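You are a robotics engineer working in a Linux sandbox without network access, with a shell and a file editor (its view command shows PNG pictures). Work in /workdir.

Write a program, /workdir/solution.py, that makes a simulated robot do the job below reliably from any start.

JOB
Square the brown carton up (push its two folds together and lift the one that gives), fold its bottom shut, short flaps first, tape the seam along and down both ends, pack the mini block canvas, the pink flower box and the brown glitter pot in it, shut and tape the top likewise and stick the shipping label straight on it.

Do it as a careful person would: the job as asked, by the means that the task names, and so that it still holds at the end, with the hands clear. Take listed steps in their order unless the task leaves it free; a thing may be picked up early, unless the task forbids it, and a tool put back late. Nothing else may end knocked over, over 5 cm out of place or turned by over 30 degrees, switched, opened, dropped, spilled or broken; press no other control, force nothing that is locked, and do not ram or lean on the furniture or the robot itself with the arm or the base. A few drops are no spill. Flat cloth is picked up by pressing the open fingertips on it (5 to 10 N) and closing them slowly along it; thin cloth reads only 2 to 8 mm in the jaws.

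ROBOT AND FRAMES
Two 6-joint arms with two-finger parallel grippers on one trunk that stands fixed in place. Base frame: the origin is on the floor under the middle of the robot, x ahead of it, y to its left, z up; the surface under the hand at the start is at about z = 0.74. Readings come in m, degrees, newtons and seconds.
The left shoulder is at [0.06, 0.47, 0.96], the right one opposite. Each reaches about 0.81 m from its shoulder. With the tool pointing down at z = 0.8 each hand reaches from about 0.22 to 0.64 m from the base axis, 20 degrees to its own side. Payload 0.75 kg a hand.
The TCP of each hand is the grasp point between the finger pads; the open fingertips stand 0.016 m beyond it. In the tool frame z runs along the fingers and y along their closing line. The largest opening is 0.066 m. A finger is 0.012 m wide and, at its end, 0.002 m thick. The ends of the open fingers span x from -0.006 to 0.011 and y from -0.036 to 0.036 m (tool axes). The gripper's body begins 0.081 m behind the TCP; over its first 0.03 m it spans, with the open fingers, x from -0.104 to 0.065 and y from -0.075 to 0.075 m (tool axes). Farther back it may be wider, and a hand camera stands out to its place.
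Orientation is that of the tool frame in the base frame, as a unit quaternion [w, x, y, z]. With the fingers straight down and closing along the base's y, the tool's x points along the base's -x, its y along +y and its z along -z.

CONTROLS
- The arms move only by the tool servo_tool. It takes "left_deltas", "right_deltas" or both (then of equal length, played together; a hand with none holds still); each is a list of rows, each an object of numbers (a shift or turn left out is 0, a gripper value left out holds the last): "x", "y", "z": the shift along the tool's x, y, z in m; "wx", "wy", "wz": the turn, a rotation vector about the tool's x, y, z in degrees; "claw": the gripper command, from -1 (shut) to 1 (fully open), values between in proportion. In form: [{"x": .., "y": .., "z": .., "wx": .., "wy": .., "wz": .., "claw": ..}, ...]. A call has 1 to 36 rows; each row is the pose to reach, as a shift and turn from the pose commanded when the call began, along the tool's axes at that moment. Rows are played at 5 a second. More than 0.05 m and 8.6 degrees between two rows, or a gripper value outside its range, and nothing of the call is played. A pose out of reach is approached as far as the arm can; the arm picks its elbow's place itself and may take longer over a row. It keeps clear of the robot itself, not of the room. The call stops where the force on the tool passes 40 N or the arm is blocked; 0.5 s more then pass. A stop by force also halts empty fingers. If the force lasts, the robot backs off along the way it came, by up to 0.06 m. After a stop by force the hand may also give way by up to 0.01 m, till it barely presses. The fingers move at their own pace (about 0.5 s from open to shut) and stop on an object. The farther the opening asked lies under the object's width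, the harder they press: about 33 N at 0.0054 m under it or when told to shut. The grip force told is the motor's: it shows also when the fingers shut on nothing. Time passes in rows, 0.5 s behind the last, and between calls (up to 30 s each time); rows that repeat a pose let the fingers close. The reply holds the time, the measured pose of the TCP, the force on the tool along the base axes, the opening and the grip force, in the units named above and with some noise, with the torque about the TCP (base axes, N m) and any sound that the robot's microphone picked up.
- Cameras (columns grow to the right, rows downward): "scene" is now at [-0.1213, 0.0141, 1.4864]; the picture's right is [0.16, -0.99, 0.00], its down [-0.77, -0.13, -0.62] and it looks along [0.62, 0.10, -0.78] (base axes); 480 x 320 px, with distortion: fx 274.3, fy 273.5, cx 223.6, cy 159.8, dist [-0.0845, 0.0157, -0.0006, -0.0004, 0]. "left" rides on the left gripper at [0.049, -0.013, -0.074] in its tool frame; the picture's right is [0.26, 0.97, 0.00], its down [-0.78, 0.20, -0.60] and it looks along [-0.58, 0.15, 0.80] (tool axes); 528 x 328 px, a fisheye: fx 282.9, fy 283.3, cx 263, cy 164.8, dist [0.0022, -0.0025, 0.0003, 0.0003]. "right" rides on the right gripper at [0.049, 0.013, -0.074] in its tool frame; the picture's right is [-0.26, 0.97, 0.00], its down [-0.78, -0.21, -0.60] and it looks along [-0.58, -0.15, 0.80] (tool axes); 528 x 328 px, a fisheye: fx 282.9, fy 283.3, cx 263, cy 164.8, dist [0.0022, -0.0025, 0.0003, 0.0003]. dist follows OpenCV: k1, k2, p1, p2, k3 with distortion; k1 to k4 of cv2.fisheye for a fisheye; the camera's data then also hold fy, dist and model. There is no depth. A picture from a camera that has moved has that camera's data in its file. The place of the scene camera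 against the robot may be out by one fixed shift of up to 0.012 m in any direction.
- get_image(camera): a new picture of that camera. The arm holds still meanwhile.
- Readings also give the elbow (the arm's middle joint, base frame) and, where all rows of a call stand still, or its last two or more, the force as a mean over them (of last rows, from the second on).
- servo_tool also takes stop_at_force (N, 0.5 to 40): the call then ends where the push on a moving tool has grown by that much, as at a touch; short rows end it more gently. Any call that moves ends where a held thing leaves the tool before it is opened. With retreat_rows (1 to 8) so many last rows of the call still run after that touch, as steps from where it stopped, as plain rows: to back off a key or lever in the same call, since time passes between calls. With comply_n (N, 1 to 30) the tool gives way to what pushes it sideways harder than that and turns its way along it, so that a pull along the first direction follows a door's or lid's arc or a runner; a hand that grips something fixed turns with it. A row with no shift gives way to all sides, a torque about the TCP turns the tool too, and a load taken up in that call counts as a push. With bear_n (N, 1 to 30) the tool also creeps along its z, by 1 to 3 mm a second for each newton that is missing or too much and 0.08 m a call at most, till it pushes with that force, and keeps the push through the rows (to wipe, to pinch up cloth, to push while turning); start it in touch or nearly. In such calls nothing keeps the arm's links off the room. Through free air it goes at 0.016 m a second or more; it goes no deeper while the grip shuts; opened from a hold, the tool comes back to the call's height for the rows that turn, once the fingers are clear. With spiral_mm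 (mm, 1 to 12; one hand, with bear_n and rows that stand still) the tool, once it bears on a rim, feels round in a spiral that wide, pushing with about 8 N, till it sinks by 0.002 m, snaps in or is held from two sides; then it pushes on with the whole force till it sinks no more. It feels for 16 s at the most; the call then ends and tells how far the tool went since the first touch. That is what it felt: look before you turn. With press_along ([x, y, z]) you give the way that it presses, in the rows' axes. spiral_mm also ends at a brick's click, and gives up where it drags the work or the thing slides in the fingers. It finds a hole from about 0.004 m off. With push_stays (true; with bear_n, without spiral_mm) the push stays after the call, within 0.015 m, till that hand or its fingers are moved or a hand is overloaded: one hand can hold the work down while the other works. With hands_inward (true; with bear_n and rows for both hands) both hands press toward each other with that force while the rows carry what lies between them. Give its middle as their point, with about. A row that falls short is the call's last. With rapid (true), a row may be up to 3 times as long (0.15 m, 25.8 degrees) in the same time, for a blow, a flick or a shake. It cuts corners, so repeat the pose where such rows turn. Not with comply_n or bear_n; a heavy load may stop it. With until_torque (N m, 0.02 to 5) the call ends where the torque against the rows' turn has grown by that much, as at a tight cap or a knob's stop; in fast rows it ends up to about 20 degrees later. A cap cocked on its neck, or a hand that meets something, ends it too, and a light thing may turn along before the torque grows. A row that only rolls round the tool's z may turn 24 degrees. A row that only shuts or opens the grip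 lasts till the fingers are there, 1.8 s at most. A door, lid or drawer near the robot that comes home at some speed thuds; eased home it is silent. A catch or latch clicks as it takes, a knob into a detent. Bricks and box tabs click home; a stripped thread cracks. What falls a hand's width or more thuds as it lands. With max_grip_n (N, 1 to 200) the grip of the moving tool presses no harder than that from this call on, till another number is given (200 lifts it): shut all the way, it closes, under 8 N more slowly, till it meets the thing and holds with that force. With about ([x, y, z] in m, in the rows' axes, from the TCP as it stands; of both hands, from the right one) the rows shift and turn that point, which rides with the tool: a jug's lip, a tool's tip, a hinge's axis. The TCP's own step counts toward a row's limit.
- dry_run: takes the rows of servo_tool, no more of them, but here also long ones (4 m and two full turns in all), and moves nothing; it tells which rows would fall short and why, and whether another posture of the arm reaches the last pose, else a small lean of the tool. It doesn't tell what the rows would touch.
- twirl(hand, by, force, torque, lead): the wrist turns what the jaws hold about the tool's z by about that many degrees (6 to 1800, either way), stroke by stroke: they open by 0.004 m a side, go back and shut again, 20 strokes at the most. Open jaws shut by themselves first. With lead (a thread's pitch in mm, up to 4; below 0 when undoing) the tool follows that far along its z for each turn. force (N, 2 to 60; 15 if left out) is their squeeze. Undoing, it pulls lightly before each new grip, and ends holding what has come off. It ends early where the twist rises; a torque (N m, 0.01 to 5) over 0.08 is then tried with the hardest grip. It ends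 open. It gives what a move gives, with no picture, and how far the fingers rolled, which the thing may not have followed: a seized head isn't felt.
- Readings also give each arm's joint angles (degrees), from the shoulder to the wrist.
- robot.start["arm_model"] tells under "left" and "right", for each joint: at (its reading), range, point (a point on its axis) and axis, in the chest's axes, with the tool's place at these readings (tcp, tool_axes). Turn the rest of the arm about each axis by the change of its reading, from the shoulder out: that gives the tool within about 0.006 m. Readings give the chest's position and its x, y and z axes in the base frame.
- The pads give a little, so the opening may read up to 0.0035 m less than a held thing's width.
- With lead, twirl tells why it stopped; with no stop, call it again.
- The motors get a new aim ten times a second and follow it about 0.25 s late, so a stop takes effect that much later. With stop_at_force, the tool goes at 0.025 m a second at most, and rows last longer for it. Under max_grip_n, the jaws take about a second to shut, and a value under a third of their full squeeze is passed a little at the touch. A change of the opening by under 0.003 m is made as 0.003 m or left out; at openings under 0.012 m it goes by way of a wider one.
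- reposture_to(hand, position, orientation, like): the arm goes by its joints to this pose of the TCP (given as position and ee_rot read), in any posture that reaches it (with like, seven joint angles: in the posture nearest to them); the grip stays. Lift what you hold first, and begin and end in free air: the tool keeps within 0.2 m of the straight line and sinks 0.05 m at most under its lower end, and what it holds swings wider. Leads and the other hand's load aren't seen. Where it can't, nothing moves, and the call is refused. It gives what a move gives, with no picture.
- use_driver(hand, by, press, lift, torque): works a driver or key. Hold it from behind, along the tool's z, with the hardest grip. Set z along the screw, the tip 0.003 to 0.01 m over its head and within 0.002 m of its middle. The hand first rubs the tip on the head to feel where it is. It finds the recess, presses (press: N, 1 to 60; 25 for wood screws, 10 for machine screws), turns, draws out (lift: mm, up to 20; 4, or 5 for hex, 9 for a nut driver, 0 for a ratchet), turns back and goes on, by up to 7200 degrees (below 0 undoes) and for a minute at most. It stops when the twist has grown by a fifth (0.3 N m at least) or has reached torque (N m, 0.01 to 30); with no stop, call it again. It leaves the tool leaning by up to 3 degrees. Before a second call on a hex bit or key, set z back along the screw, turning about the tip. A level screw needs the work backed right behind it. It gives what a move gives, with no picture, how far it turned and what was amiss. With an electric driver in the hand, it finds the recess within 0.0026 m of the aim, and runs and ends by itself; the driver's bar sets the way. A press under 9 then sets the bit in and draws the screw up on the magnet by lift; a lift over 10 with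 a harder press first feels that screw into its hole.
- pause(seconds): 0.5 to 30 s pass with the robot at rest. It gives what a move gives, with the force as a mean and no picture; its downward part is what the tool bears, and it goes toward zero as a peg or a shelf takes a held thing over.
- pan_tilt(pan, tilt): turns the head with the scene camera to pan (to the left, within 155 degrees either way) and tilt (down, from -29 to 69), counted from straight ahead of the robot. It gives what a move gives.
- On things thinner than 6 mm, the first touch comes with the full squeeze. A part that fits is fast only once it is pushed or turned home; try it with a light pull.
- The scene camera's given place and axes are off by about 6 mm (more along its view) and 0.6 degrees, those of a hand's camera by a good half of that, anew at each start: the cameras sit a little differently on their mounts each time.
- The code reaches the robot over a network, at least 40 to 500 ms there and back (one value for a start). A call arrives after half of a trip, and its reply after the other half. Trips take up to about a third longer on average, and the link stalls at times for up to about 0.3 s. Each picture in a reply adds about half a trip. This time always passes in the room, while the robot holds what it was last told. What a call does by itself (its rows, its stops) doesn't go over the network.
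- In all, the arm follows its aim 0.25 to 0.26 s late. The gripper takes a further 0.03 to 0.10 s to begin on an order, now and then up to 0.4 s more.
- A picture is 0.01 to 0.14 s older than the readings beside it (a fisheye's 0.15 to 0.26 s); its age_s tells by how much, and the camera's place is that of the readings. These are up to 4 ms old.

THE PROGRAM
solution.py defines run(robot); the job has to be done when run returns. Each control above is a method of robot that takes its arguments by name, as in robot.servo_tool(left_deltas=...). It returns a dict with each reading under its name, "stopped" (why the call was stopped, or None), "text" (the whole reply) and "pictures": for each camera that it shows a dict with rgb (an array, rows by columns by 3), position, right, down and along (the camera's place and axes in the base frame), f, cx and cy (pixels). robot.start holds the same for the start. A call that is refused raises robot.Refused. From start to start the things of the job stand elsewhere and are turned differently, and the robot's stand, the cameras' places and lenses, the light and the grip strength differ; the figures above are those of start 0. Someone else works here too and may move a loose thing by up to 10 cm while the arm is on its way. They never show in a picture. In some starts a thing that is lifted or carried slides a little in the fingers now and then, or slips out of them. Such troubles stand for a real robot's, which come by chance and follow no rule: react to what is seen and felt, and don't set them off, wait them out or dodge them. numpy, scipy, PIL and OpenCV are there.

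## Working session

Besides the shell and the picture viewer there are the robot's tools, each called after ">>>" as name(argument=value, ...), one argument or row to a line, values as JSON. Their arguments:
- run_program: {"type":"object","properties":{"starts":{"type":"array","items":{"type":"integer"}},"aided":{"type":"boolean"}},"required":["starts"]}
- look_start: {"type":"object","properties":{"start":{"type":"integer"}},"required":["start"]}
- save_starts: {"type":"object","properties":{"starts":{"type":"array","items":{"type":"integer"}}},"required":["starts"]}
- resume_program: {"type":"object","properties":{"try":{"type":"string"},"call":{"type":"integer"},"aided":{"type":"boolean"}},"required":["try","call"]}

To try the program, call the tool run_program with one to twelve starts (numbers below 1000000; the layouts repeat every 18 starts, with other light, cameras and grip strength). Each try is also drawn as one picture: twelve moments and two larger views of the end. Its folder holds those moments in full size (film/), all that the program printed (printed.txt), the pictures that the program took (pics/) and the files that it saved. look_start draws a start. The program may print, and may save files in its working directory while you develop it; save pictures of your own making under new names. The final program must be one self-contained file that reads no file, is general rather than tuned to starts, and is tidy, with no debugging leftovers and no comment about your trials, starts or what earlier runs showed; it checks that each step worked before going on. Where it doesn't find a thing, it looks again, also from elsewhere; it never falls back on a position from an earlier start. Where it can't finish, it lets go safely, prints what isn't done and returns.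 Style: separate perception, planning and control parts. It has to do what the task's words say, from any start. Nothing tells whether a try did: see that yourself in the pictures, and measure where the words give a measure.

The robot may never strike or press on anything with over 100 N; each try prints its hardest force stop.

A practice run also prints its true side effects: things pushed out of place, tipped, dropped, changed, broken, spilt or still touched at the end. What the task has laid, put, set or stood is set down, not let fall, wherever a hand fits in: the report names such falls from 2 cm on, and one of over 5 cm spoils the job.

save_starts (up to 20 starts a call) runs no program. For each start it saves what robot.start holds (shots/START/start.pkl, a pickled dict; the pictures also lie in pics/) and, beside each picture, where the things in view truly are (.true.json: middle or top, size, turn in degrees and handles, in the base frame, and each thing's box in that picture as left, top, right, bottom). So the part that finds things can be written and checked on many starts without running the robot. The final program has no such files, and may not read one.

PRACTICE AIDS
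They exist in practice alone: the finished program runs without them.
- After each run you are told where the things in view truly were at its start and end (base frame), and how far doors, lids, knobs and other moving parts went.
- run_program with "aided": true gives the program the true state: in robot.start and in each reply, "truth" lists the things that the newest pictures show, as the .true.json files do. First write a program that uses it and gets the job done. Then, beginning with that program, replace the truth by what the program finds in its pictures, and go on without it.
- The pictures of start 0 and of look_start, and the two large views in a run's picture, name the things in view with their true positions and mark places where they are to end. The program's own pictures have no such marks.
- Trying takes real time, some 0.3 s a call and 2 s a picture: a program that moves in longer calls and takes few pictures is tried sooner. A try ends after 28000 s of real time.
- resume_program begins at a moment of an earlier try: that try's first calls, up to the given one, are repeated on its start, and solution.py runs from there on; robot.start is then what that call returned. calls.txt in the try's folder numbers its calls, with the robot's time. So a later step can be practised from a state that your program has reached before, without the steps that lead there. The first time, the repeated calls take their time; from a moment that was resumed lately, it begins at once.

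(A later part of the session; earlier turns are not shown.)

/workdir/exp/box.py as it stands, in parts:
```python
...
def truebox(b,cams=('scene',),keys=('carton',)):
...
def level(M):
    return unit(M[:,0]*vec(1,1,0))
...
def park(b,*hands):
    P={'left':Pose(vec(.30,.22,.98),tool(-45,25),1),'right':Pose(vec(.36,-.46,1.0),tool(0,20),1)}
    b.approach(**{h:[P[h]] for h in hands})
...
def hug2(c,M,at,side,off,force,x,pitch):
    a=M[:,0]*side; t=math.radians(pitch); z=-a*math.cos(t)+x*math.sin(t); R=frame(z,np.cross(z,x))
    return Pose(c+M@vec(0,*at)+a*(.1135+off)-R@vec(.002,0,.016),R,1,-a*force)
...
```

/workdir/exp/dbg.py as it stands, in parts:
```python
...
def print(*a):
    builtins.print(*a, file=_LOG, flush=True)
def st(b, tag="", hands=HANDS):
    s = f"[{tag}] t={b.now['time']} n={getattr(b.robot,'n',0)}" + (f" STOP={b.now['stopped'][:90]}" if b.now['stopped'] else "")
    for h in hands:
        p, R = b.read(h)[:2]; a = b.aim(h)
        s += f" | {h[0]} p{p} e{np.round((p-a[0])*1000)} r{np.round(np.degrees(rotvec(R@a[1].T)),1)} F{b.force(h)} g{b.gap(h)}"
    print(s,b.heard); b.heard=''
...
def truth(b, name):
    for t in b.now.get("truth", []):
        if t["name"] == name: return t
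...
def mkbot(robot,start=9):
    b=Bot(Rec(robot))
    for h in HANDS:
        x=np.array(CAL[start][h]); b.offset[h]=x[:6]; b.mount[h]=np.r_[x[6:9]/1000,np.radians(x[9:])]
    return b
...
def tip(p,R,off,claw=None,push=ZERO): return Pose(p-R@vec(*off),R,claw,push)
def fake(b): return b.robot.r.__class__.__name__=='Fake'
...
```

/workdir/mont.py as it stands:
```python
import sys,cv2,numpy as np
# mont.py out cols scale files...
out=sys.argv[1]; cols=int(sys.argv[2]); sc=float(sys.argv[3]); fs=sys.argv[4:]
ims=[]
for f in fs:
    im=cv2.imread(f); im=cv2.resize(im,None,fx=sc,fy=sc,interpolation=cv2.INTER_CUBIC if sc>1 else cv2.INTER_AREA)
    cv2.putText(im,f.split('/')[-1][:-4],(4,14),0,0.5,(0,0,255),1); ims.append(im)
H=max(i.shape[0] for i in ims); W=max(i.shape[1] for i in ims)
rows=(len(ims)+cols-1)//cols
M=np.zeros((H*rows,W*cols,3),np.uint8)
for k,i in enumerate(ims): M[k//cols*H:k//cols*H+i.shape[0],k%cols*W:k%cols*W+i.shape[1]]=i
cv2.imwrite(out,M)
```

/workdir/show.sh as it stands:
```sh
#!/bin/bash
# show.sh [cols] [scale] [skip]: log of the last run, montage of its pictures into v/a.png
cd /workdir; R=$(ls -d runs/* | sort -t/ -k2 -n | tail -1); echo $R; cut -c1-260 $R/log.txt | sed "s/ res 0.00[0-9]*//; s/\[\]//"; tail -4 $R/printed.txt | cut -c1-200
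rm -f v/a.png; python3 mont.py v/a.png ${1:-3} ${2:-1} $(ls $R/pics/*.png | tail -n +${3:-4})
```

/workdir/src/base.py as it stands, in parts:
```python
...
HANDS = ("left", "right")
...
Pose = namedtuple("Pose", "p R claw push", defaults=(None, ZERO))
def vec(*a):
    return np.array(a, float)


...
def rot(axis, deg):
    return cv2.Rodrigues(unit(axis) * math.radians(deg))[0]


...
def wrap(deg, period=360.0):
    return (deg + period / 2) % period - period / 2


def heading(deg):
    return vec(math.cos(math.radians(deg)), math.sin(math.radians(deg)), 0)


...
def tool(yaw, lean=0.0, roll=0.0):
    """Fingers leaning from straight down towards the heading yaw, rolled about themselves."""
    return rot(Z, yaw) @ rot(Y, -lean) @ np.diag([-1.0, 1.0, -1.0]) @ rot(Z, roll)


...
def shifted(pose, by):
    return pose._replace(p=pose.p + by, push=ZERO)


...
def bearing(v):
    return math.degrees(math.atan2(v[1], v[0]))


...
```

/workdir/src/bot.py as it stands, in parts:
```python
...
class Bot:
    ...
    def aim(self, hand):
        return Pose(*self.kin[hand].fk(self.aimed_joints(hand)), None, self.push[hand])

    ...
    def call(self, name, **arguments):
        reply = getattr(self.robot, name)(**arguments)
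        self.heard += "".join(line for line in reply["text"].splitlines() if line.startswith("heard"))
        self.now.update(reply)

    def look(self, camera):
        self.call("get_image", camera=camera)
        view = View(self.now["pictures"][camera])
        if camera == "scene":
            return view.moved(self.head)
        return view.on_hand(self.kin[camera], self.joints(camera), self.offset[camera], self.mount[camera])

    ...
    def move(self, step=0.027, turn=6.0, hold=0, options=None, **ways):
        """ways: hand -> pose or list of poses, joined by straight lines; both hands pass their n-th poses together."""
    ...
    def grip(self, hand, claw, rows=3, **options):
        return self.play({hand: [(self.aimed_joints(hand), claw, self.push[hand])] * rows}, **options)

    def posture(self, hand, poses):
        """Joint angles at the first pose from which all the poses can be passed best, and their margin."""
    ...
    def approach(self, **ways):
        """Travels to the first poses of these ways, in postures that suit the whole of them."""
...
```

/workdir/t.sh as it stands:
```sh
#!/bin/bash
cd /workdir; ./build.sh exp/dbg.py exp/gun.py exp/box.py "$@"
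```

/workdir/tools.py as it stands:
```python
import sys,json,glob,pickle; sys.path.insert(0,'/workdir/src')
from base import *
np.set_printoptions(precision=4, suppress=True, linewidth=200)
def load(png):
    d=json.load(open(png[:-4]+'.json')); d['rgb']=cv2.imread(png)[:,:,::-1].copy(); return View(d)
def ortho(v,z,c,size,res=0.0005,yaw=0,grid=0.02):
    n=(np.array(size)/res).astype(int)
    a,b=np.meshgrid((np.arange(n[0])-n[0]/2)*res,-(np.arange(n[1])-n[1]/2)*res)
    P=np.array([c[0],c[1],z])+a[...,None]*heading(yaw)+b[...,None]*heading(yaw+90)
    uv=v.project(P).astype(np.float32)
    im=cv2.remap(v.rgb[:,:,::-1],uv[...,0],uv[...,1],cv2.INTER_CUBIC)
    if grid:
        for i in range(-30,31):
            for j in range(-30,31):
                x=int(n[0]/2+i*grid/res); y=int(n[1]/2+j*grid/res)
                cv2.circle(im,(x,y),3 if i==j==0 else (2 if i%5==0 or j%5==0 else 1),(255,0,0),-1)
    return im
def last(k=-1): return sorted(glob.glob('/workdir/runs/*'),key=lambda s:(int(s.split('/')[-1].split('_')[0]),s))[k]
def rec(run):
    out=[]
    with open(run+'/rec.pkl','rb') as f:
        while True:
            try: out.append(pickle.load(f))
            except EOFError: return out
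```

>>> resume_program(
  try="062_start9",
  call=134,
  aided=true,
)

```text
start 9: the program ran to its end; ended at 284 s after 20 calls; force stops 0; side effects: none; picture: runs/063_start9/film.png
truly, at the start (base frame, m): brown carton middle [0.435, -0.09, 0.742], turned -90.0 degrees; mini block canvas middle [0.35, 0.1, 0.757], turned -87.0 degrees; brown carton inside top [0.385, -0.09, 0.823], turned -90.0 degrees; pink flower box middle [0.408, 0.21, 0.757], turned -159.0 degrees; brown glitter pot middle [0.517, 0.065, 0.76], turned 143.0 degrees; shipping label middle [0.545, 0.175, 0.815], turned -90.0 degrees; label feeder middle [0.571, 0.175, 0.777], turned -90.0 degrees; brown carton left bottom flap middle [0.343, -0.06, 0.748], turned to 0.0 degrees (shut 90.0, open 0.0); brown carton back bottom flap middle [0.339, -0.25, 0.751], turned to 0.0 degrees (shut 90.0, open 0.0); brown carton front bottom flap middle [0.339, -0.09, 0.742], turned to 0.0 degrees (shut 90.0, open 0.0); brown carton left wall middle [0.435, -0.06, 0.748], turned to 2.0 degrees (shut 90.0, open 0.0); brown carton back wall middle [0.435, -0.25, 0.751], turned to 178.0 degrees (shut 90.0, open 0.0); brown carton left top flap middle [0.527, -0.06, 0.748], turned to 0.0 degrees (shut 90.0, open 0.0); brown carton front top flap middle [0.531, -0.09, 0.742], turned to 0.0 degrees (shut 90.0, open 0.0); brown carton back top flap middle [0.531, -0.25, 0.751], turned to 0.0 degrees (shut 90.0, open 0.0)
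truly, at the end (base frame, m): brown carton middle [0.479, -0.161, 0.797], turned -67.0 degrees; mini block canvas middle [0.35, 0.1, 0.757], turned -87.0 degrees; pink flower box middle [0.408, 0.21, 0.757], turned -159.0 degrees; brown glitter pot middle [0.517, 0.065, 0.76], turned 143.0 degrees; shipping label middle [0.545, 0.175, 0.815], turned -90.0 degrees; brown carton right top flap middle [0.448, -0.297, 0.89], turned to 0.1 degrees (shut 90.0, open 0.0); brown carton left top flap middle [0.361, -0.092, 0.89], turned to 1.5 degrees (shut 90.0, open 0.0); brown carton back top flap middle [0.33, -0.227, 0.894], turned to 0.5 degrees (shut 90.0, open 0.0); brown carton right wall middle [0.448, -0.297, 0.797], turned to 89.2 degrees (shut 90.0, open 0.0); brown carton back wall middle [0.329, -0.227, 0.797], turned to 90.8 degrees (shut 90.0, open 0.0); brown carton left wall middle [0.36, -0.091, 0.797], turned to 89.2 degrees (shut 90.0, open 0.0); brown carton right bottom flap middle [0.432, -0.26, 0.751], turned to 98.0 degrees (shut 90.0, open 0.0); brown carton front top flap middle [0.478, -0.161, 0.894], turned to 1.0 degrees (shut 90.0, open 0.0); red tape gun middle [0.473, -0.519, 0.769], turned 3.0 degrees; brown carton back bottom flap middle [0.367, -0.211, 0.742], turned to 90.7 degrees (shut 90.0, open 0.0); brown carton left bottom flap middle [0.377, -0.128, 0.749], turned to 95.3 degrees (shut 90.0, open 0.0)
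truly, parts that move: brown carton left bottom flap turns from 90 (shut) to 0 (open) degrees: 0 at the start, 0 to 97.2 on the way, 95.3 at the end; brown carton back bottom flap turns from 90 (shut) to 0 (open) degrees: 0 at the start, 0 to 90.8 on the way, 90.7 at the end; brown carton front bottom flap turns from 90 (shut) to 0 (open) degrees: 0 at the start, 0 to 90.6 on the way, 90.5 at the end; brown carton left wall turns from 90 (shut) to 0 (open) degrees: 2 at the start, 2 to 89.3 on the way, 89.2 at the end; brown carton back wall turns from 90 (shut) to 0 (open) degrees: 178 at the start, 90.7 to 178 on the way, 90.8 at the end; brown carton left top flap turns from 90 (shut) to 0 (open) degrees: 0 at the start, 0 to 6.4 on the way, 1.5 at the end; brown carton front top flap turns from 90 (shut) to 0 (open) degrees: 0 at the start, 0 to 1.2 on the way, 1 at the end; brown carton back top flap turns from 90 (shut) to 0 (open) degrees: 0 at the start, 0 to 1.2 on the way, 0.5 at the end
```

```bash
cd /workdir && ./show.sh 3 .9 1; ls runs/063_start9/pics | head -30 | tr '\n' ' '
```

```text
runs/063_start9
    box [ 0.378 -0.179  0.876] a [-0.437  0.899  0.002] u [-0.002  0.001 -1.   ]  bBf=91 bw=91 fBf=91 ftf=1 lBf=97 ltf=-0 lw=89 rBf=100 
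[appr] t=255.8 n=3 | l p[ 0.305 -0.014  0.949] e[3. 3. 3.] r[-0.   2.1  2. ] F[-4.4  7.2  2.7] g0.066 | r p[ 0.453 -0.337  0.951] e[2. 1. 0.] r[-0.1  0.4 -0.4] F[-8.5  0.9  2.1] g0.0 
[hug] t=260.0 n=5 | l p[ 0.325 -0.061  0.867] e[-0.  5.  1.] r[0.3 1.5 1.5] F[-10.4  19.3   3.3] g0.066 | r p[ 0.434 -0.298  0.874] e[ 7. -9.  3.] r[ 0.3  0.  -1.8] F[ 14.7 -11.2  -6.3] g0.0 
    box [ 0.378 -0.183  0.876] a [-0.465  0.885  0.001] u [-0.001  0.    -1.   ]  bBf=91 btf=1 bw=91 fBf=91 ftf=1 lBf=97 ltf=-0 lw=89 rBf=100 
    box [ 0.379 -0.184  0.877] a [-0.467  0.884  0.001] u [-0.001  0.001 -1.   ]  bBf=91 btf=1 bw=91 fBf=91 ftf=1 lBf=97 ltf=-0 lw=89 rBf=100 
    box [ 0.371 -0.188  0.902] a [-0.268  0.963  0.017] u [-0.556 -0.14  -0.819]  bBf=91 btf=0 bw=91 fBf=91 ftf=1 lBf=97 ltf=-0 lw=89 rBf=100 
[half] t=268.7 n=11 | l p[ 0.364 -0.057  0.853] e[11. 10. -1.] r[0.2 1.5 2.8] F[-6.2 18.4  6.3] g0.066 | r p[ 0.388 -0.315  0.862] e[ 3. -3.  1.] r[ 0.6  0.4 -1.2] F[-0.8 -8.1  3.2] g0.0 
    box [ 0.362 -0.189  0.855] a [-0.131  0.991 -0.01 ] u [-0.989 -0.132 -0.073]  bBf=91 btf=1 bw=91 fBf=91 ftf=1 lBf=97 ltf=-0 lw=89 rBf=100 rtf=0 
[turned] t=275.5 n=13 | l p[ 0.35  -0.08   0.852] e[2. 4. 4.] r[-0.2  1.   1.7] F[-10.2  18.7   7. ] g0.066 | r p[ 0.437 -0.322  0.852] e[ 6. -8.  4.] r[ 0.9  0.  -1.6] F[-2.3 -8.6  7.1] g0.0 
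    box [ 0.405 -0.198  0.797] a [-0.364  0.931 -0.   ] u [-0. -0.  1.]  bBf=91 btf=0 bw=91 fBf=91 ftf=1 lBf=96 ltf=6 lw=89 rBf=98 rtf=0 rw=89 
[set] t=277.9 n=15 | l p[ 0.351 -0.078  0.821] e[3. 6. 2.] r[-0.3  1.5  2. ] F[-8.6 17.2  7.4] g0.066 | r p[ 0.437 -0.322  0.819] e[ 5. -8.  1.] r[ 0.5  0.5 -1.3] F[-2.8 -8.9  4.3] g0.0 
[free] t=281.6 n=17 | l p[ 0.338 -0.038  0.942] e[7. 5. 3.] r[-0.1  1.7  2.3] F[ 7.  -9.1 -6.5] g0.066 | r p[ 0.449 -0.356  0.942] e[ 1. -1.  4.] r[ 0.1  0.3 -0.6] F[ 0.2  1.4 -5.6] g0.0 
    box [ 0.404 -0.194  0.797] a [-0.396  0.918 -0.   ] u [0.    0.001 1.   ]  bBf=91 btf=0 bw=91 ftf=1 lBf=95 ltf=2 lw=89 rBf=98 rtf=0 rw=89 
    box [ 0.404 -0.194  0.797] a [-0.396  0.918 -0.   ] u [0.    0.001 1.   ]  bBf=91 btf=0 bw=91 ftf=1 lBf=95 ltf=2 lw=89 rBf=98 rtf=0 rw=89 
167_scene.json 167_scene.png 172_scene.json 172_scene.png 174_scene.json 174_scene.png 176_scene.json 176_scene.png 178_scene.json 178_scene.png 180_scene.json 180_scene.png 184_scene.json 184_scene.png 186_scene.json 186_scene.png 
```

View /workdir/v/a.png

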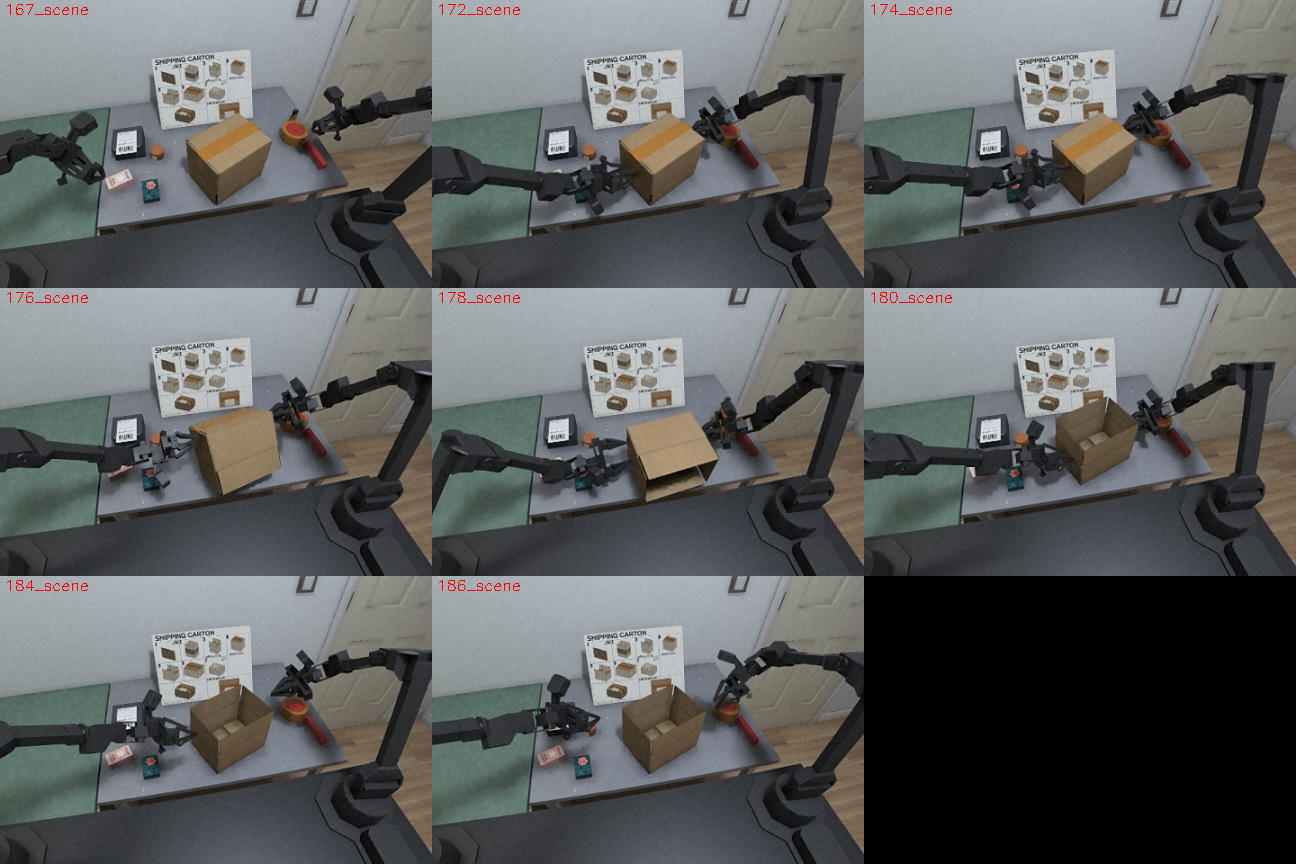

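```bash
cd /workdir && grep -A1 -E "hug|turned|\[set" runs/061_start9/log.txt | cut -c1-230; python3 - <<'E'
from tools import *
L=[r for r in rec('runs/063_start9') if r[0]!='note']
for i,(n,k,o) in enumerate(L):
    if n=='servo_tool' and 3<i<17: print(i,len(k.get('left_deltas',[])),o['left_position'],o['right_position'],o['left_ft_force'],o['right_ft_force'],o['left_ft_torque'],[l for l in o['text'].split('\n') if not l.startswith(('left','right','chest','head','time','truth'))])
E
```

```text
[hug] t=42.8 n=20 | l p[ 0.432 -0.065  0.857] e[ 6.  6. -2.] r[-0.1  0.3  0.9] F[-7.2 18.3  5.5] g0.0655 | r p[ 0.42  -0.324  0.858] e[-0. -4. -0.] r[ 0.1  0.4 -1. ] F[  3.3 -12.4  -4.6] g0.066 
    box [ 0.433 -0.196  0.824] a [ 0.031  1.    -0.001] u [ 1.    -0.031  0.   ] res 0.0007  bBf=0 btf=0 bw=90 fBf=1 ftf=0 lBf=0 ltf=-0 lw=90 rBf=-0 rw=90 []
[turned] t=50.9 n=23 | l p[ 0.376 -0.069  0.909] e[ 3.  2. -0.] r[ 0.2 -0.8 -0.2] F[-0.9  7.4  3.9] g0.0655 | r p[ 0.471 -0.311  0.911] e[  1. -10.  -1.] r[ 0.2 -0.6 -0.9] F[ -5.8 -10.2   3. ] g0.066 
    box [ 0.393 -0.203  0.9  ] a [-0.364  0.931  0.008] u [ 0.013  0.014 -1.   ] res 0.0017  bBf=0 btf=0 bw=88 fBf=1 ftf=0 lBf=0 ltf=-0 lw=92 rBf=-0 rw=92 []
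[set] t=53.3 n=25 | l p[ 0.375 -0.069  0.884] e[2. 2. 5.] r[-0.6 -0.2 -0. ] F[-10.1  22.3   8.8] g0.0655 | r p[ 0.471 -0.31   0.885] e[ 1. -9.  3.] r[ 0.5  0.4 -0.9] F[ -4.2 -11.5  10. ] g0.066 
[free] t=56.1 n=27 | l p[ 0.361 -0.044  0.889] e[-1.  0. -0.] r[0. 0. 0.] F[ 5.2 -8.5 -9. ] g0.0655 | r p[ 0.479 -0.326  0.891] e[-3.  1. -1.] r[-0.1  0.1  0. ] F[ 1.4 -0.1 -6.2] g0.066 
4 5 [0.3059, -0.0475, 0.8621] [0.4454, -0.3135, 0.8777] [-3.8, 7.2, 5.3] [0.9, -0.9, 2.9] [0.36, 0.03, -0.03] []
5 9 [0.3139, -0.0692, 0.8609] [0.4388, -0.3003, 0.8795] [-10.4, 19.3, 3.3] [14.7, -11.2, -6.3] [-0.48, -0.03, -0.03] []
7 3 [0.3152, -0.0704, 0.8916] [0.4379, -0.302, 0.9064] [-3.3, 7.7, -7.8] [8.2, -10.1, -5.5] [-0.43, -0.02, -0.08] []
9 12 [0.3411, -0.0646, 0.9112] [0.4098, -0.3132, 0.934] [-8.6, 19.1, 6.3] [11.6, -11.9, -5.3] [0.04, -0.23, 0.02] []
11 14 [0.3513, -0.0652, 0.8447] [0.3948, -0.3171, 0.8676] [-6.2, 18.4, 6.3] [-0.8, -8.1, 3.2] [0.29, -0.03, -0.07] []
13 29 [0.3404, -0.0867, 0.845] [0.4421, -0.3245, 0.8581] [-10.2, 18.7, 7.0] [-2.3, -8.6, 7.1] [0.17, 0.05, 0.01] []
15 7 [0.3406, -0.0845, 0.8129] [0.4422, -0.3238, 0.8249] [-8.6, 17.2, 7.4] [-2.8, -8.9, 4.3] [0.34, -0.07, -0.1] []
16 6 [0.33, -0.0668, 0.8137] [0.4476, -0.3383, 0.8248] [5.2, -10.4, -8.4] [-6.7, 1.7, 3.8] [0.33, -0.05, 0.01] []
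```

```bash
cd /workdir && tail -3 runs/063_start9/calls.txt; cat > exp/e31.py <<'E'
def run(robot):
    b=mkbot(robot); robot=b.robot
    b.expect=(vec(.404,-.194,.797),np.column_stack([heading(113),np.cross(Z,heading(113)),Z]))
    first=True
    for pl,pr,yr,claw,F in ((25,25,0,1,7),(25,25,0,1,7),(25,22,20,-1,7),(25,22,0,-1,7),(12,15,0,-1,7),(12,15,0,1,7),(25,22,20,-1,13),(12,15,0,-1,13)):
        c,M=truebox(b); a=level(M); M=np.column_stack([a,np.cross(Z,a),Z]); c[2]=.797
        def P(z,off,F=0):
            return dict(left=hug2(c+Z*z,M,(0,.03),1,off,F,-Z,pl),right=tip(c+Z*(z+.03)-a*(.1135+off),tool(bearing(a)-yr,90-pr),(.002,0,.015),claw,a*F))
        if first: b.approach(**{h:[P(.1,.05)[h],P(0,0)[h]] for h in HANDS}); first=False
        b.move(**P(0,.02),hold=1); b.move(**P(0,0),step=.008); b.move(**P(0,0,F),hold=2); st(b,(pl,pr,yr,claw,F))
        b.move(**P(.025,0,F),step=.008,hold=1); truebox(b); b.call('pause',seconds=3); truebox(b)
        b.move(**P(0,0,F),step=.008,hold=1); b.move(**P(0,0)); b.move(**P(0,.02),step=.008)
E
./t.sh exp/e31.py && python3 sim.py runs/063_start9 | tail
```

```text
152 281.8 s get_image
153 283.8 s servo_tool
154 284.1 s get_image
ok 88 s
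```

>>> resume_program(
  try="063_start9",
  call=154,
  aided=true,
)

```text
start 9: the program ran to its end; ended at 409 s after 89 calls; force stops 0; side effects: none; picture: runs/064_start9/film.png
truly, at the start (base frame, m): brown carton middle [0.435, -0.09, 0.742], turned -90.0 degrees; mini block canvas middle [0.35, 0.1, 0.757], turned -87.0 degrees; brown carton inside top [0.385, -0.09, 0.823], turned -90.0 degrees; pink flower box middle [0.408, 0.21, 0.757], turned -159.0 degrees; brown glitter pot middle [0.517, 0.065, 0.76], turned 143.0 degrees; shipping label middle [0.545, 0.175, 0.815], turned -90.0 degrees; label feeder middle [0.571, 0.175, 0.777], turned -90.0 degrees; brown carton left bottom flap middle [0.343, -0.06, 0.748], turned to 0.0 degrees (shut 90.0, open 0.0); brown carton back bottom flap middle [0.339, -0.25, 0.751], turned to 0.0 degrees (shut 90.0, open 0.0); brown carton front bottom flap middle [0.339, -0.09, 0.742], turned to 0.0 degrees (shut 90.0, open 0.0); brown carton left wall middle [0.435, -0.06, 0.748], turned to 2.0 degrees (shut 90.0, open 0.0); brown carton back wall middle [0.435, -0.25, 0.751], turned to 178.0 degrees (shut 90.0, open 0.0); brown carton left top flap middle [0.527, -0.06, 0.748], turned to 0.0 degrees (shut 90.0, open 0.0); brown carton front top flap middle [0.531, -0.09, 0.742], turned to 0.0 degrees (shut 90.0, open 0.0); brown carton back top flap middle [0.531, -0.25, 0.751], turned to 0.0 degrees (shut 90.0, open 0.0)
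truly, at the end (base frame, m): brown carton middle [0.573, -0.144, 0.797], turned -73.0 degrees; mini block canvas middle [0.35, 0.1, 0.757], turned -87.0 degrees; brown carton inside top [0.495, -0.168, 0.748], turned -73.0 degrees; pink flower box middle [0.408, 0.21, 0.757], turned -159.0 degrees; brown glitter pot middle [0.517, 0.065, 0.76], turned 143.0 degrees; shipping label middle [0.545, 0.175, 0.815], turned -90.0 degrees; brown carton left wall middle [0.462, -0.063, 0.797], turned to 89.1 degrees (shut 90.0, open 0.0); brown carton right wall middle [0.529, -0.276, 0.797], turned to 89.1 degrees (shut 90.0, open 0.0); brown carton right top flap middle [0.529, -0.276, 0.89], turned to 0.1 degrees (shut 90.0, open 0.0); brown carton left top flap middle [0.462, -0.063, 0.89], turned to 1.4 degrees (shut 90.0, open 0.0); brown carton right bottom flap middle [0.516, -0.237, 0.749], turned to 94.0 degrees (shut 90.0, open 0.0); brown carton back wall middle [0.418, -0.195, 0.797], turned to 90.9 degrees (shut 90.0, open 0.0); brown carton back bottom flap middle [0.456, -0.183, 0.742], turned to 90.4 degrees (shut 90.0, open 0.0); brown carton front bottom flap middle [0.534, -0.156, 0.742], turned to 90.3 degrees (shut 90.0, open 0.0); brown carton back top flap middle [0.418, -0.195, 0.894], turned to 0.5 degrees (shut 90.0, open 0.0); brown carton front top flap middle [0.572, -0.144, 0.894], turned to 0.9 degrees (shut 90.0, open 0.0)
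truly, parts that move: brown carton left bottom flap turns from 90 (shut) to 0 (open) degrees: 0 at the start, 0 to 97.2 on the way, 95.3 at the end; brown carton back bottom flap turns from 90 (shut) to 0 (open) degrees: 0 at the start, 0 to 90.8 on the way, 90.4 at the end; brown carton front bottom flap turns from 90 (shut) to 0 (open) degrees: 0 at the start, 0 to 90.6 on the way, 90.3 at the end; brown carton left wall turns from 90 (shut) to 0 (open) degrees: 2 at the start, 2 to 89.3 on the way, 89.1 at the end; brown carton back wall turns from 90 (shut) to 0 (open) degrees: 178 at the start, 90.8 to 178 on the way, 90.9 at the end; brown carton left top flap turns from 90 (shut) to 0 (open) degrees: 0 at the start, 0 to 6.4 on the way, 1.4 at the end; brown carton front top flap turns from 90 (shut) to 0 (open) degrees: 0 at the start, 0 to 1.2 on the way, 0.9 at the end; brown carton back top flap turns from 90 (shut) to 0 (open) degrees: 0 at the start, 0 to 0.5 on the way, 0.5 at the end
```

```bash
cd /workdir && cut -c1-200 runs/064_start9/log.txt | sed 's/ res .*//'
```

```text
    box [ 0.404 -0.194  0.797] a [-0.396  0.918 -0.001] u [-0.     0.001  1.   ]
[(25, 25, 0, 1, 7)] t=291.8 n=5 | l p[ 0.351 -0.076  0.829] e[-3.  2. -7.] r[0.5 1.1 0.2] F[-6.5 15.2  3.3] g0.066 | r p[ 0.451 -0.314  0.833] e[-3. -4. -2.] r[-0.2  0.  -0.1] F[14.7 -8.9 -7.1] g0.065
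    box [ 0.405 -0.196  0.801] a [-0.382  0.924 -0.004] u [0.007 0.007 1.   ]
    box [ 0.405 -0.196  0.8  ] a [-0.381  0.925 -0.004] u [0.008 0.008 1.   ]
    box [ 0.405 -0.195  0.797] a [-0.384  0.923 -0.   ] u [-0.  0.  1.]
[(25, 25, 0, 1, 7)] t=306.5 n=16 | l p[ 0.353 -0.076  0.831] e[-3.  1. -4.] r[0.1 1.1 0.2] F[-8.4 17.   5.3] g0.066 | r p[ 0.452 -0.315  0.833] e[-2. -4. -2.] r[-0.3  0.1 -0.1] F[11.5 -7.9 -5.6] g0.06
    box [ 0.415 -0.193  0.801] a [-0.37   0.929 -0.008] u [0.004 0.01  1.   ]
    box [ 0.443 -0.182  0.801] a [-0.372  0.928 -0.006] u [0.006 0.009 1.   ]
    box [ 0.445 -0.181  0.797] a [-0.358  0.934 -0.   ] u [0. 0. 1.]
[(25, 22, 20, -1, 7)] t=321.6 n=27 | l p[ 0.397 -0.061  0.831] e[-2.  1. -5.] r[-0.1  1.1  0.3] F[-10.7  17.8   5.4] g0.066 | r p[ 0.484 -0.304  0.833] e[-1. -4. -2.] r[-0.   0.1 -0.3] F[10.1 -8.  -5.
    box [ 0.451 -0.181  0.8  ] a [-0.343  0.939 -0.013] u [0.005 0.016 1.   ]
    box [ 0.451 -0.181  0.8  ] a [-0.342  0.94  -0.014] u [0.004 0.016 1.   ]
    box [ 0.453 -0.179  0.797] a [-0.351  0.937 -0.   ] u [-0.  0.  1.]
[(25, 22, 0, -1, 7)] t=336.8 n=38 | l p[ 0.407 -0.058  0.827] e[-1.  2. -8.] r[0.2 1.2 0.4] F[-7.4 14.3  3.1] g0.066 | r p[ 0.496 -0.301  0.832] e[-2. -3. -3.] r[-0.4  0.2 -0.5] F[12.5 -7.6 -7.4] g0.0
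    box [ 0.468 -0.177  0.8  ] a [-0.34   0.941 -0.009] u [0.011 0.013 1.   ]
    box [ 0.489 -0.169  0.8  ] a [-0.341  0.94  -0.011] u [0.01  0.015 1.   ]
    box [ 0.492 -0.166  0.797] a [-0.339  0.941 -0.001] u [-0.  0.  1.]
[(12, 15, 0, -1, 7)] t=351.9 n=49 | l p[ 0.447 -0.043  0.827] e[-2.  3. -5.] r[-0.   1.   0.3] F[-6.9 14.   4.2] g0.066 | r p[ 0.533 -0.288  0.829] e[-2. -1. -4.] r[-0.5  0.5  0.2] F[ 5.1 -8.  -5.5] g
    box [ 0.492 -0.166  0.823] a [-0.33   0.944  0.002] u [-0.001 -0.003  1.   ]
    box [ 0.492 -0.166  0.823] a [-0.33   0.944  0.002] u [-0.001 -0.003  1.   ]
    box [ 0.493 -0.166  0.797] a [-0.331  0.944 -0.001] u [-0.     0.001  1.   ]
[(12, 15, 0, 1, 7)] t=366.5 n=60 | l p[ 0.449 -0.044  0.826] e[-2.  1. -6.] r[-0.2  1.2  0.2] F[-9.  15.5  4.7] g0.066 | r p[ 0.534 -0.289  0.828] e[-2. -2. -5.] r[-0.4  0.2 -0.1] F[10.3 -7.7 -7.3] g0
    box [ 0.493 -0.168  0.824] a [-0.319  0.948 -0.002] u [0.003 0.003 1.   ]
    box [ 0.493 -0.168  0.824] a [-0.32   0.948 -0.001] u [0.002 0.002 1.   ]
    box [ 0.494 -0.166  0.797] a [-0.322  0.947  0.001] u [ 0.001 -0.001  1.   ]
[(25, 22, 20, -1, 13)] t=382.2 n=71 | l p[ 0.451 -0.044  0.829] e[-2.  2. -6.] r[0.1 0.8 0.4] F[-11.5  21.    3.3] g0.066 | r p[ 0.528 -0.29   0.834] e[-2. -3. -1.] r[ 0.2  0.3 -0.1] F[  5.  -13.7  -3
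    box [ 0.494 -0.167  0.8  ] a [-0.306  0.952 -0.001] u [0.004 0.002 1.   ]
    box [ 0.494 -0.167  0.8  ] a [-0.306  0.952 -0.001] u [0.003 0.002 1.   ]
    box [ 0.493 -0.168  0.797] a [-0.314  0.949  0.001] u [-0.001 -0.001  1.   ]
[(12, 15, 0, -1, 13)] t=398.2 n=82 | l p[ 0.45  -0.045  0.828] e[-3.  1. -5.] r[-0.2  1.1  0.3] F[-11.1  21.8   4.8] g0.066 | r p[ 0.532 -0.292  0.832] e[-2. -2. -1.] r[-0.2  0.2  0.1] F[  2.9 -13.   
    box [ 0.495 -0.169  0.822] a [-0.298  0.955 -0.002] u [-0.005  0.     1.   ]
    box [ 0.495 -0.169  0.822] a [-0.298  0.955 -0.002] u [-0.006 -0.     1.   ]
```

```bash
cd /workdir
cat lay.py | head -30; python3 - <<'E'
from tools import *
for s in range(18):
    T={}
    for f in glob.glob(f'shots/{s}/pics/*.true.json'):
        d=json.load(open(f)); d=d if isinstance(d,list) else d.get('things',d)
        for t in d: T[t['name']]=t
    o=f'{s:2d} '
    for n,k in (('brown carton','C'),('red tape gun','G'),('mini block canvas','cv'),('pink flower box','pk'),('brown glitter pot','pt'),('shipping label','L'),('carton leaflet','lf')):
        t=T.get(n)
        if t: c=t.get('centre') or t.get('top'); o+=f"{k}({c[0]:.2f},{c[1]:.2f},{t['yaw']:.0f}) "
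        else: o+=k+'- '
    print(o)
E
```

```text
from tools import *
S=900; ims=[]
for s in range(18):
    T={}
    for f in glob.glob(f'shots/{s}/pics/*.true.json'):
        for t in json.load(open(f))['things']: T[t['name']]=t
    if 'brown carton' not in T:
        t=T['brown carton inside']; T['brown carton']=dict(centre=list((np.array(t['top'])+.05*heading(t['yaw']+90)).round(3)),yaw=t['yaw'])
    im=np.full((230,420,3),255,np.uint8)
    def px(p): return (int(150-p[1]*380),int(310-p[0]*380))
    def rect(c,yaw,a,b,col):
        P=[np.array([c[0],c[1],0])+heading(yaw)*a*i/2+heading(yaw+90)*b*j/2 for i,j in((1,1),(1,-1),(-1,-1),(-1,1))]
        cv2.polylines(im,[np.array([px(p) for p in P])],True,col,1)
    for x in np.arange(.2,.81,.1): cv2.line(im,px((x,.4)),px((x,-.7)),(230,230,230))
    for y in np.arange(-.7,.41,.1): cv2.line(im,px((.2,y)),px((.8,y)),(230,230,230) if abs(y)>.01 else (150,150,150))
    for n,t in T.items():
        if n=='brown carton':
            rect(np.array(t['centre'])+heading(t['yaw'])*.08,t['yaw'],.38,.271,(30,90,160))
        elif 'carton' in n and 'leaflet' not in n: continue
        else: rect(t['centre'],t['yaw'],t['size'][0],t['size'][1],(0,0,0) if 'gun' not in n else (0,0,255))
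    cv2.circle(im,px((.40,-.18)),3,(0,160,0),-1)
    cv2.putText(im,str(s),(3,14),0,.5,(0,0,0)); ims.append(im)
    c=T['brown carton']; s>9 and print(s,c['centre'][:2],c['yaw'],'|',' '.join(f"{n.split()[-1]}{t['centre'][:2]}{t['yaw']:.0f}" for n,t in T.items() if ('carton' not in n or 'leaflet' in n)))
cv2.imwrite('v/lay.png',np.vstack([np.hstack(ims[i*4:i*4+4]+[ims[0]*0]*(4-len(ims[i*4:i*4+4]))) for i in range(5)]))
 0 C(0.42,-0.12,-86) G- cv(0.33,0.07,-72) pk(0.36,0.20,-141) pt(0.50,0.04,-92) L(0.49,0.18,-94) lf(0.73,-0.13,-94) 
 1 C(0.41,-0.12,-94) G- cv(0.30,0.07,-100) pk(0.33,0.21,162) pt(0.41,0.09,-62) L(0.56,0.09,-69) lf(0.67,-0.21,-90) 
 2 C(0.44,-0.07,-91) G- cv(0.44,0.18,-56) pk(0.43,0.28,92) pt(0.54,0.12,159) L(0.55,0.26,-94) lf(0.71,-0.06,-95) 
 3 C(0.39,-0.14,-90) G- cv(0.30,0.05,-87) pk(0.32,0.22,178) pt(0.40,0.11,-8) L(0.49,0.12,-90) lf- 
 4 C(0.48,-0.19,-90) G(0.51,-0.61,10) cv(0.37,-0.01,-172) pk(0.50,0.17,-3) pt(0.45,-0.04,13) L(0.59,0.07,-90) lf- 
 5 C(0.39,-0.13,-96) G- cv(0.34,0.05,-9) pk(0.37,0.18,142) pt(0.50,0.03,166) L(0.58,0.18,-83) lf(0.69,-0.12,-90) 
 6 C(0.38,-0.00,-90) G(0.47,-0.40,4) cv(0.35,0.18,127) pk(0.32,0.30,-160) pt(0.57,0.07,75) L(0.58,0.22,-87) lf- 
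 7 C(0.43,-0.12,-97) G- cv(0.52,0.05,-101) pk(0.45,0.19,22) pt(0.36,0.07,-139) L(0.58,0.17,-79) lf(0.72,-0.14,-82) 
 8 C(0.40,-0.13,-56) G- cv(0.38,0.07,105) pk(0.37,0.20,122) pt(0.49,0.06,-24) L(0.59,0.14,-64) lf- 
 9 C(0.43,-0.09,-90) G- cv(0.35,0.10,-87) pk(0.41,0.21,-159) pt(0.52,0.07,143) L(0.55,0.17,-90) lf- 
10 C- G- cv(0.34,0.13,-97) pk(0.39,0.25,86) pt(0.45,0.15,126) L(0.55,0.17,-90) lf- 
11 C(0.39,-0.14,-90) G- cv(0.36,0.15,-93) pk(0.27,0.18,6) pt(0.40,0.07,-119) L(0.49,0.12,-90) lf(0.71,-0.22,-90) 
12 C- G(0.52,-0.55,24) cv(0.37,-0.05,175) pk(0.46,0.13,-13) pt(0.52,-0.00,-61) L(0.63,0.06,-76) lf- 
13 C(0.39,-0.14,-90) G- cv(0.30,0.05,-87) pk(0.39,0.14,79) pt(0.41,0.03,-90) L(0.49,0.12,-90) lf(0.71,-0.22,-90) 
14 C- G(0.47,-0.49,17) cv(0.34,0.12,-80) pk(0.48,0.23,53) pt(0.45,0.13,141) L(0.60,0.18,-107) lf(0.77,-0.19,-90) 
15 C(0.42,-0.12,-74) G- cv(0.35,0.06,-97) pk(0.33,0.18,-151) pt(0.45,0.07,72) L(0.53,0.18,-79) lf(0.73,-0.19,-87) 
16 C(0.36,-0.18,-79) G(0.42,-0.52,24) cv(0.36,0.06,124) pk(0.33,0.20,126) pt(0.48,0.00,33) L(0.56,0.13,-73) lf- 
17 C(0.43,-0.09,-90) G- cv(0.45,0.18,164) pk(0.35,0.20,-94) pt(0.32,0.11,0) L(0.55,0.17,-90) lf- 
```

```bash
cd /workdir && python3 lay.py >/dev/null; echo ok
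```

```text
ok
```

View /workdir/v/lay.png

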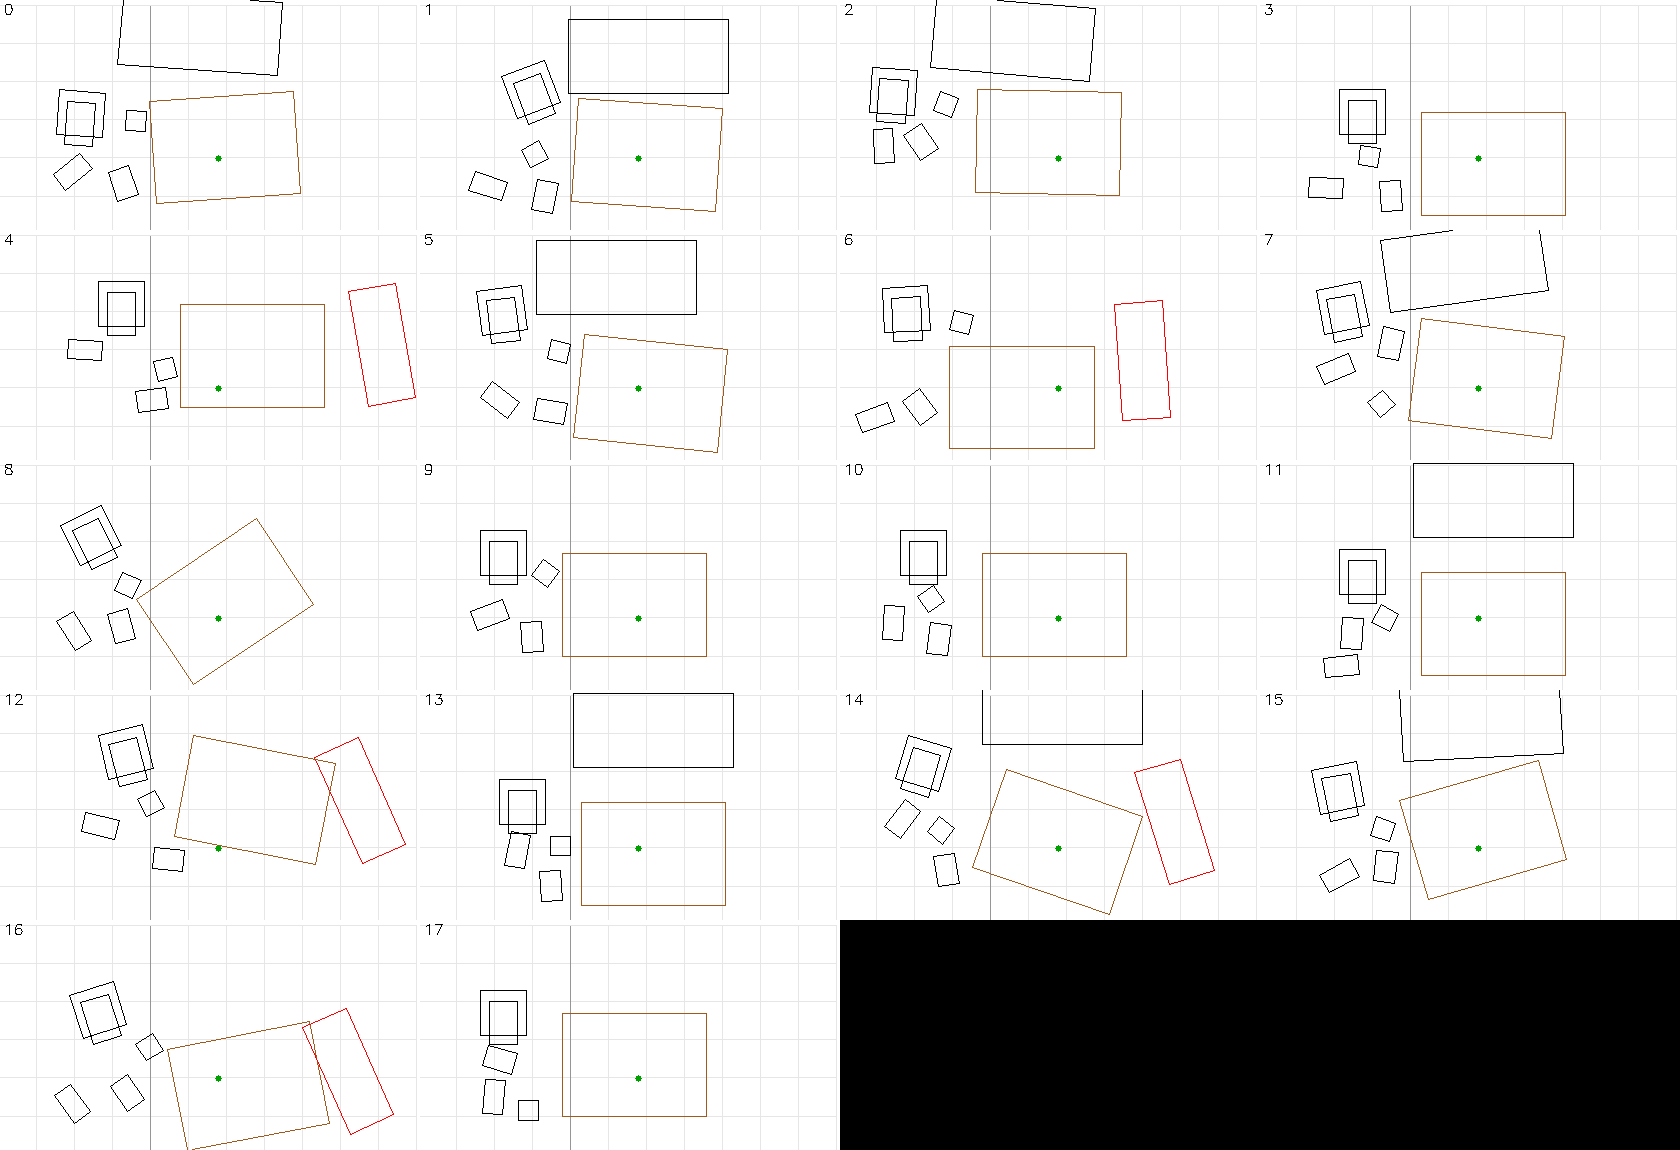

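```bash
cd /workdir && cat > exp/pack.py <<'E'
ITEM={'mini block canvas':(.056,.035),'pink flower box':(.052,.034),'brown glitter pot':(.052,.04)}
def trueitem(b,name,cam):
    if fake(b): return b.items[name]
    for c in (cam,'scene'):
        b.look(c); t=truth(b,name)
        if t: print('    ',name,t['centre'],t['yaw'],t['tilt']); return np.array(t['centre']),t['yaw']+90
def best(b,h,ways):
    m=[b.posture(h,w)[1]-pen for w,pen in ways]; return ways[int(np.argmax(np.minimum(m,[15-p for _,p in ways])))][0]
def pick(b,h,name,yaw,lean,c):
    w,H=ITEM[name]; R=tool(yaw,lean); p=vec(c[0],c[1],.74+H-.004)
    b.approach(**{h:[Pose(p+Z*.11,R,1),Pose(p,R)]}); b.move(**{h:Pose(p+Z*.035,R,1)},hold=1); st(b,'above',[h]); b.look(h)
    b.move(**{h:Pose(p,R,1)},step=.01,hold=1); b.grip(h,-1,7,max_grip_n=8); st(b,'grip',[h])
    b.move(**{h:Pose(p+Z*.04,R)},step=.012); st(b,'up',[h]); trueitem(b,name,h)
    return p[2]
def relay(b,name,spot,syaw):
    c,yaw=trueitem(b,name,'scene')
    if 'pot' in name: yaw=-40
    yaw=-50+wrap(yaw+50,180); lean=15 if np.linalg.norm(c[:2]-[.06,.47])<.6 else 25
    z=pick(b,'left',name,yaw,lean,c); R=tool(syaw,lean); p=vec(*spot[:2],z)
    b.move(left=[shifted(b.aim('left'),Z*.03),Pose(p+Z*.07,R)]); b.move(left=Pose(p,R),step=.01,hold=2); b.grip('left',1,3); b.move(left=Pose(p+Z*.1,R)); park(b,'left')
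    if fake(b): b.items[name]=(p,syaw)
def stow(b,name,tilt,base,lean=12):
    c,yaw=trueitem(b,name,'scene'); w,H=ITEM[name]
    if 'pot' in name: yaw=23
    o,M=truebox(b); a=level(M); f=np.cross(a,Z); o=vec(o[0],o[1],0)
    pick(b,'right',name,23+wrap(yaw-23,180),lean,c)
    R=rot(a,tilt)@tool(bearing(a),lean); t=math.radians(abs(tilt))
    z=base+(H-.004)*math.cos(t)+w/2*math.sin(t)
    rail=-R[:,2]*.0875; p=o-f*(rail@f)-a*.004+Z*z
    b.move(right=Pose(b.aim('right').p*vec(1,1,0)+Z*.99,b.aim('right').R)); b.move(right=Pose(p*vec(1,1,0)+Z*.99,R),hold=1); b.look('right')
    b.move(right=Pose(p*vec(1,1,0)+Z*.88,R),step=.015,hold=1); st(b,'rim',['right']); truebox(b)
    b.move(right=Pose(p+Z*.02,R),step=.01,hold=1); st(b,'in',['right']); truebox(b)
    b.move(right=Pose(p,R),step=.005,hold=2); st(b,'down',['right']); trueitem(b,name,'right')
    b.grip('right',1,4); trueitem(b,name,'right'); b.move(right=Pose(p*vec(1,1,0)+Z*.99,R),step=.015); trueitem(b,name,'right'); truebox(b)
E
cat > exp/e32.py <<'E'
def run(robot):
    b=mkbot(robot); robot=b.robot
    b.expect=(vec(.404,-.194,.797),np.column_stack([heading(113),np.cross(Z,heading(113)),Z]))
    b.items={'mini block canvas':(vec(.35,.1,.757),3),'pink flower box':(vec(.408,.21,.757),-69),'brown glitter pot':(vec(.517,.065,.76),0)}
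    park(b,'left','right')
    for name,tilt,base in (('mini block canvas',24,.752),('pink flower box',-14,.752),('brown glitter pot',-5,.786)):
        relay(b,name,vec(.335,.015,0),15)
        stow(b,name,tilt,base); park(b,'right')
    truebox(b)
E
./t.sh exp/pack.py exp/e32.py && python3 sim.py runs/063_start9 2>&1 | tail | cut -c1-400
```

```text
ok 162 s
```

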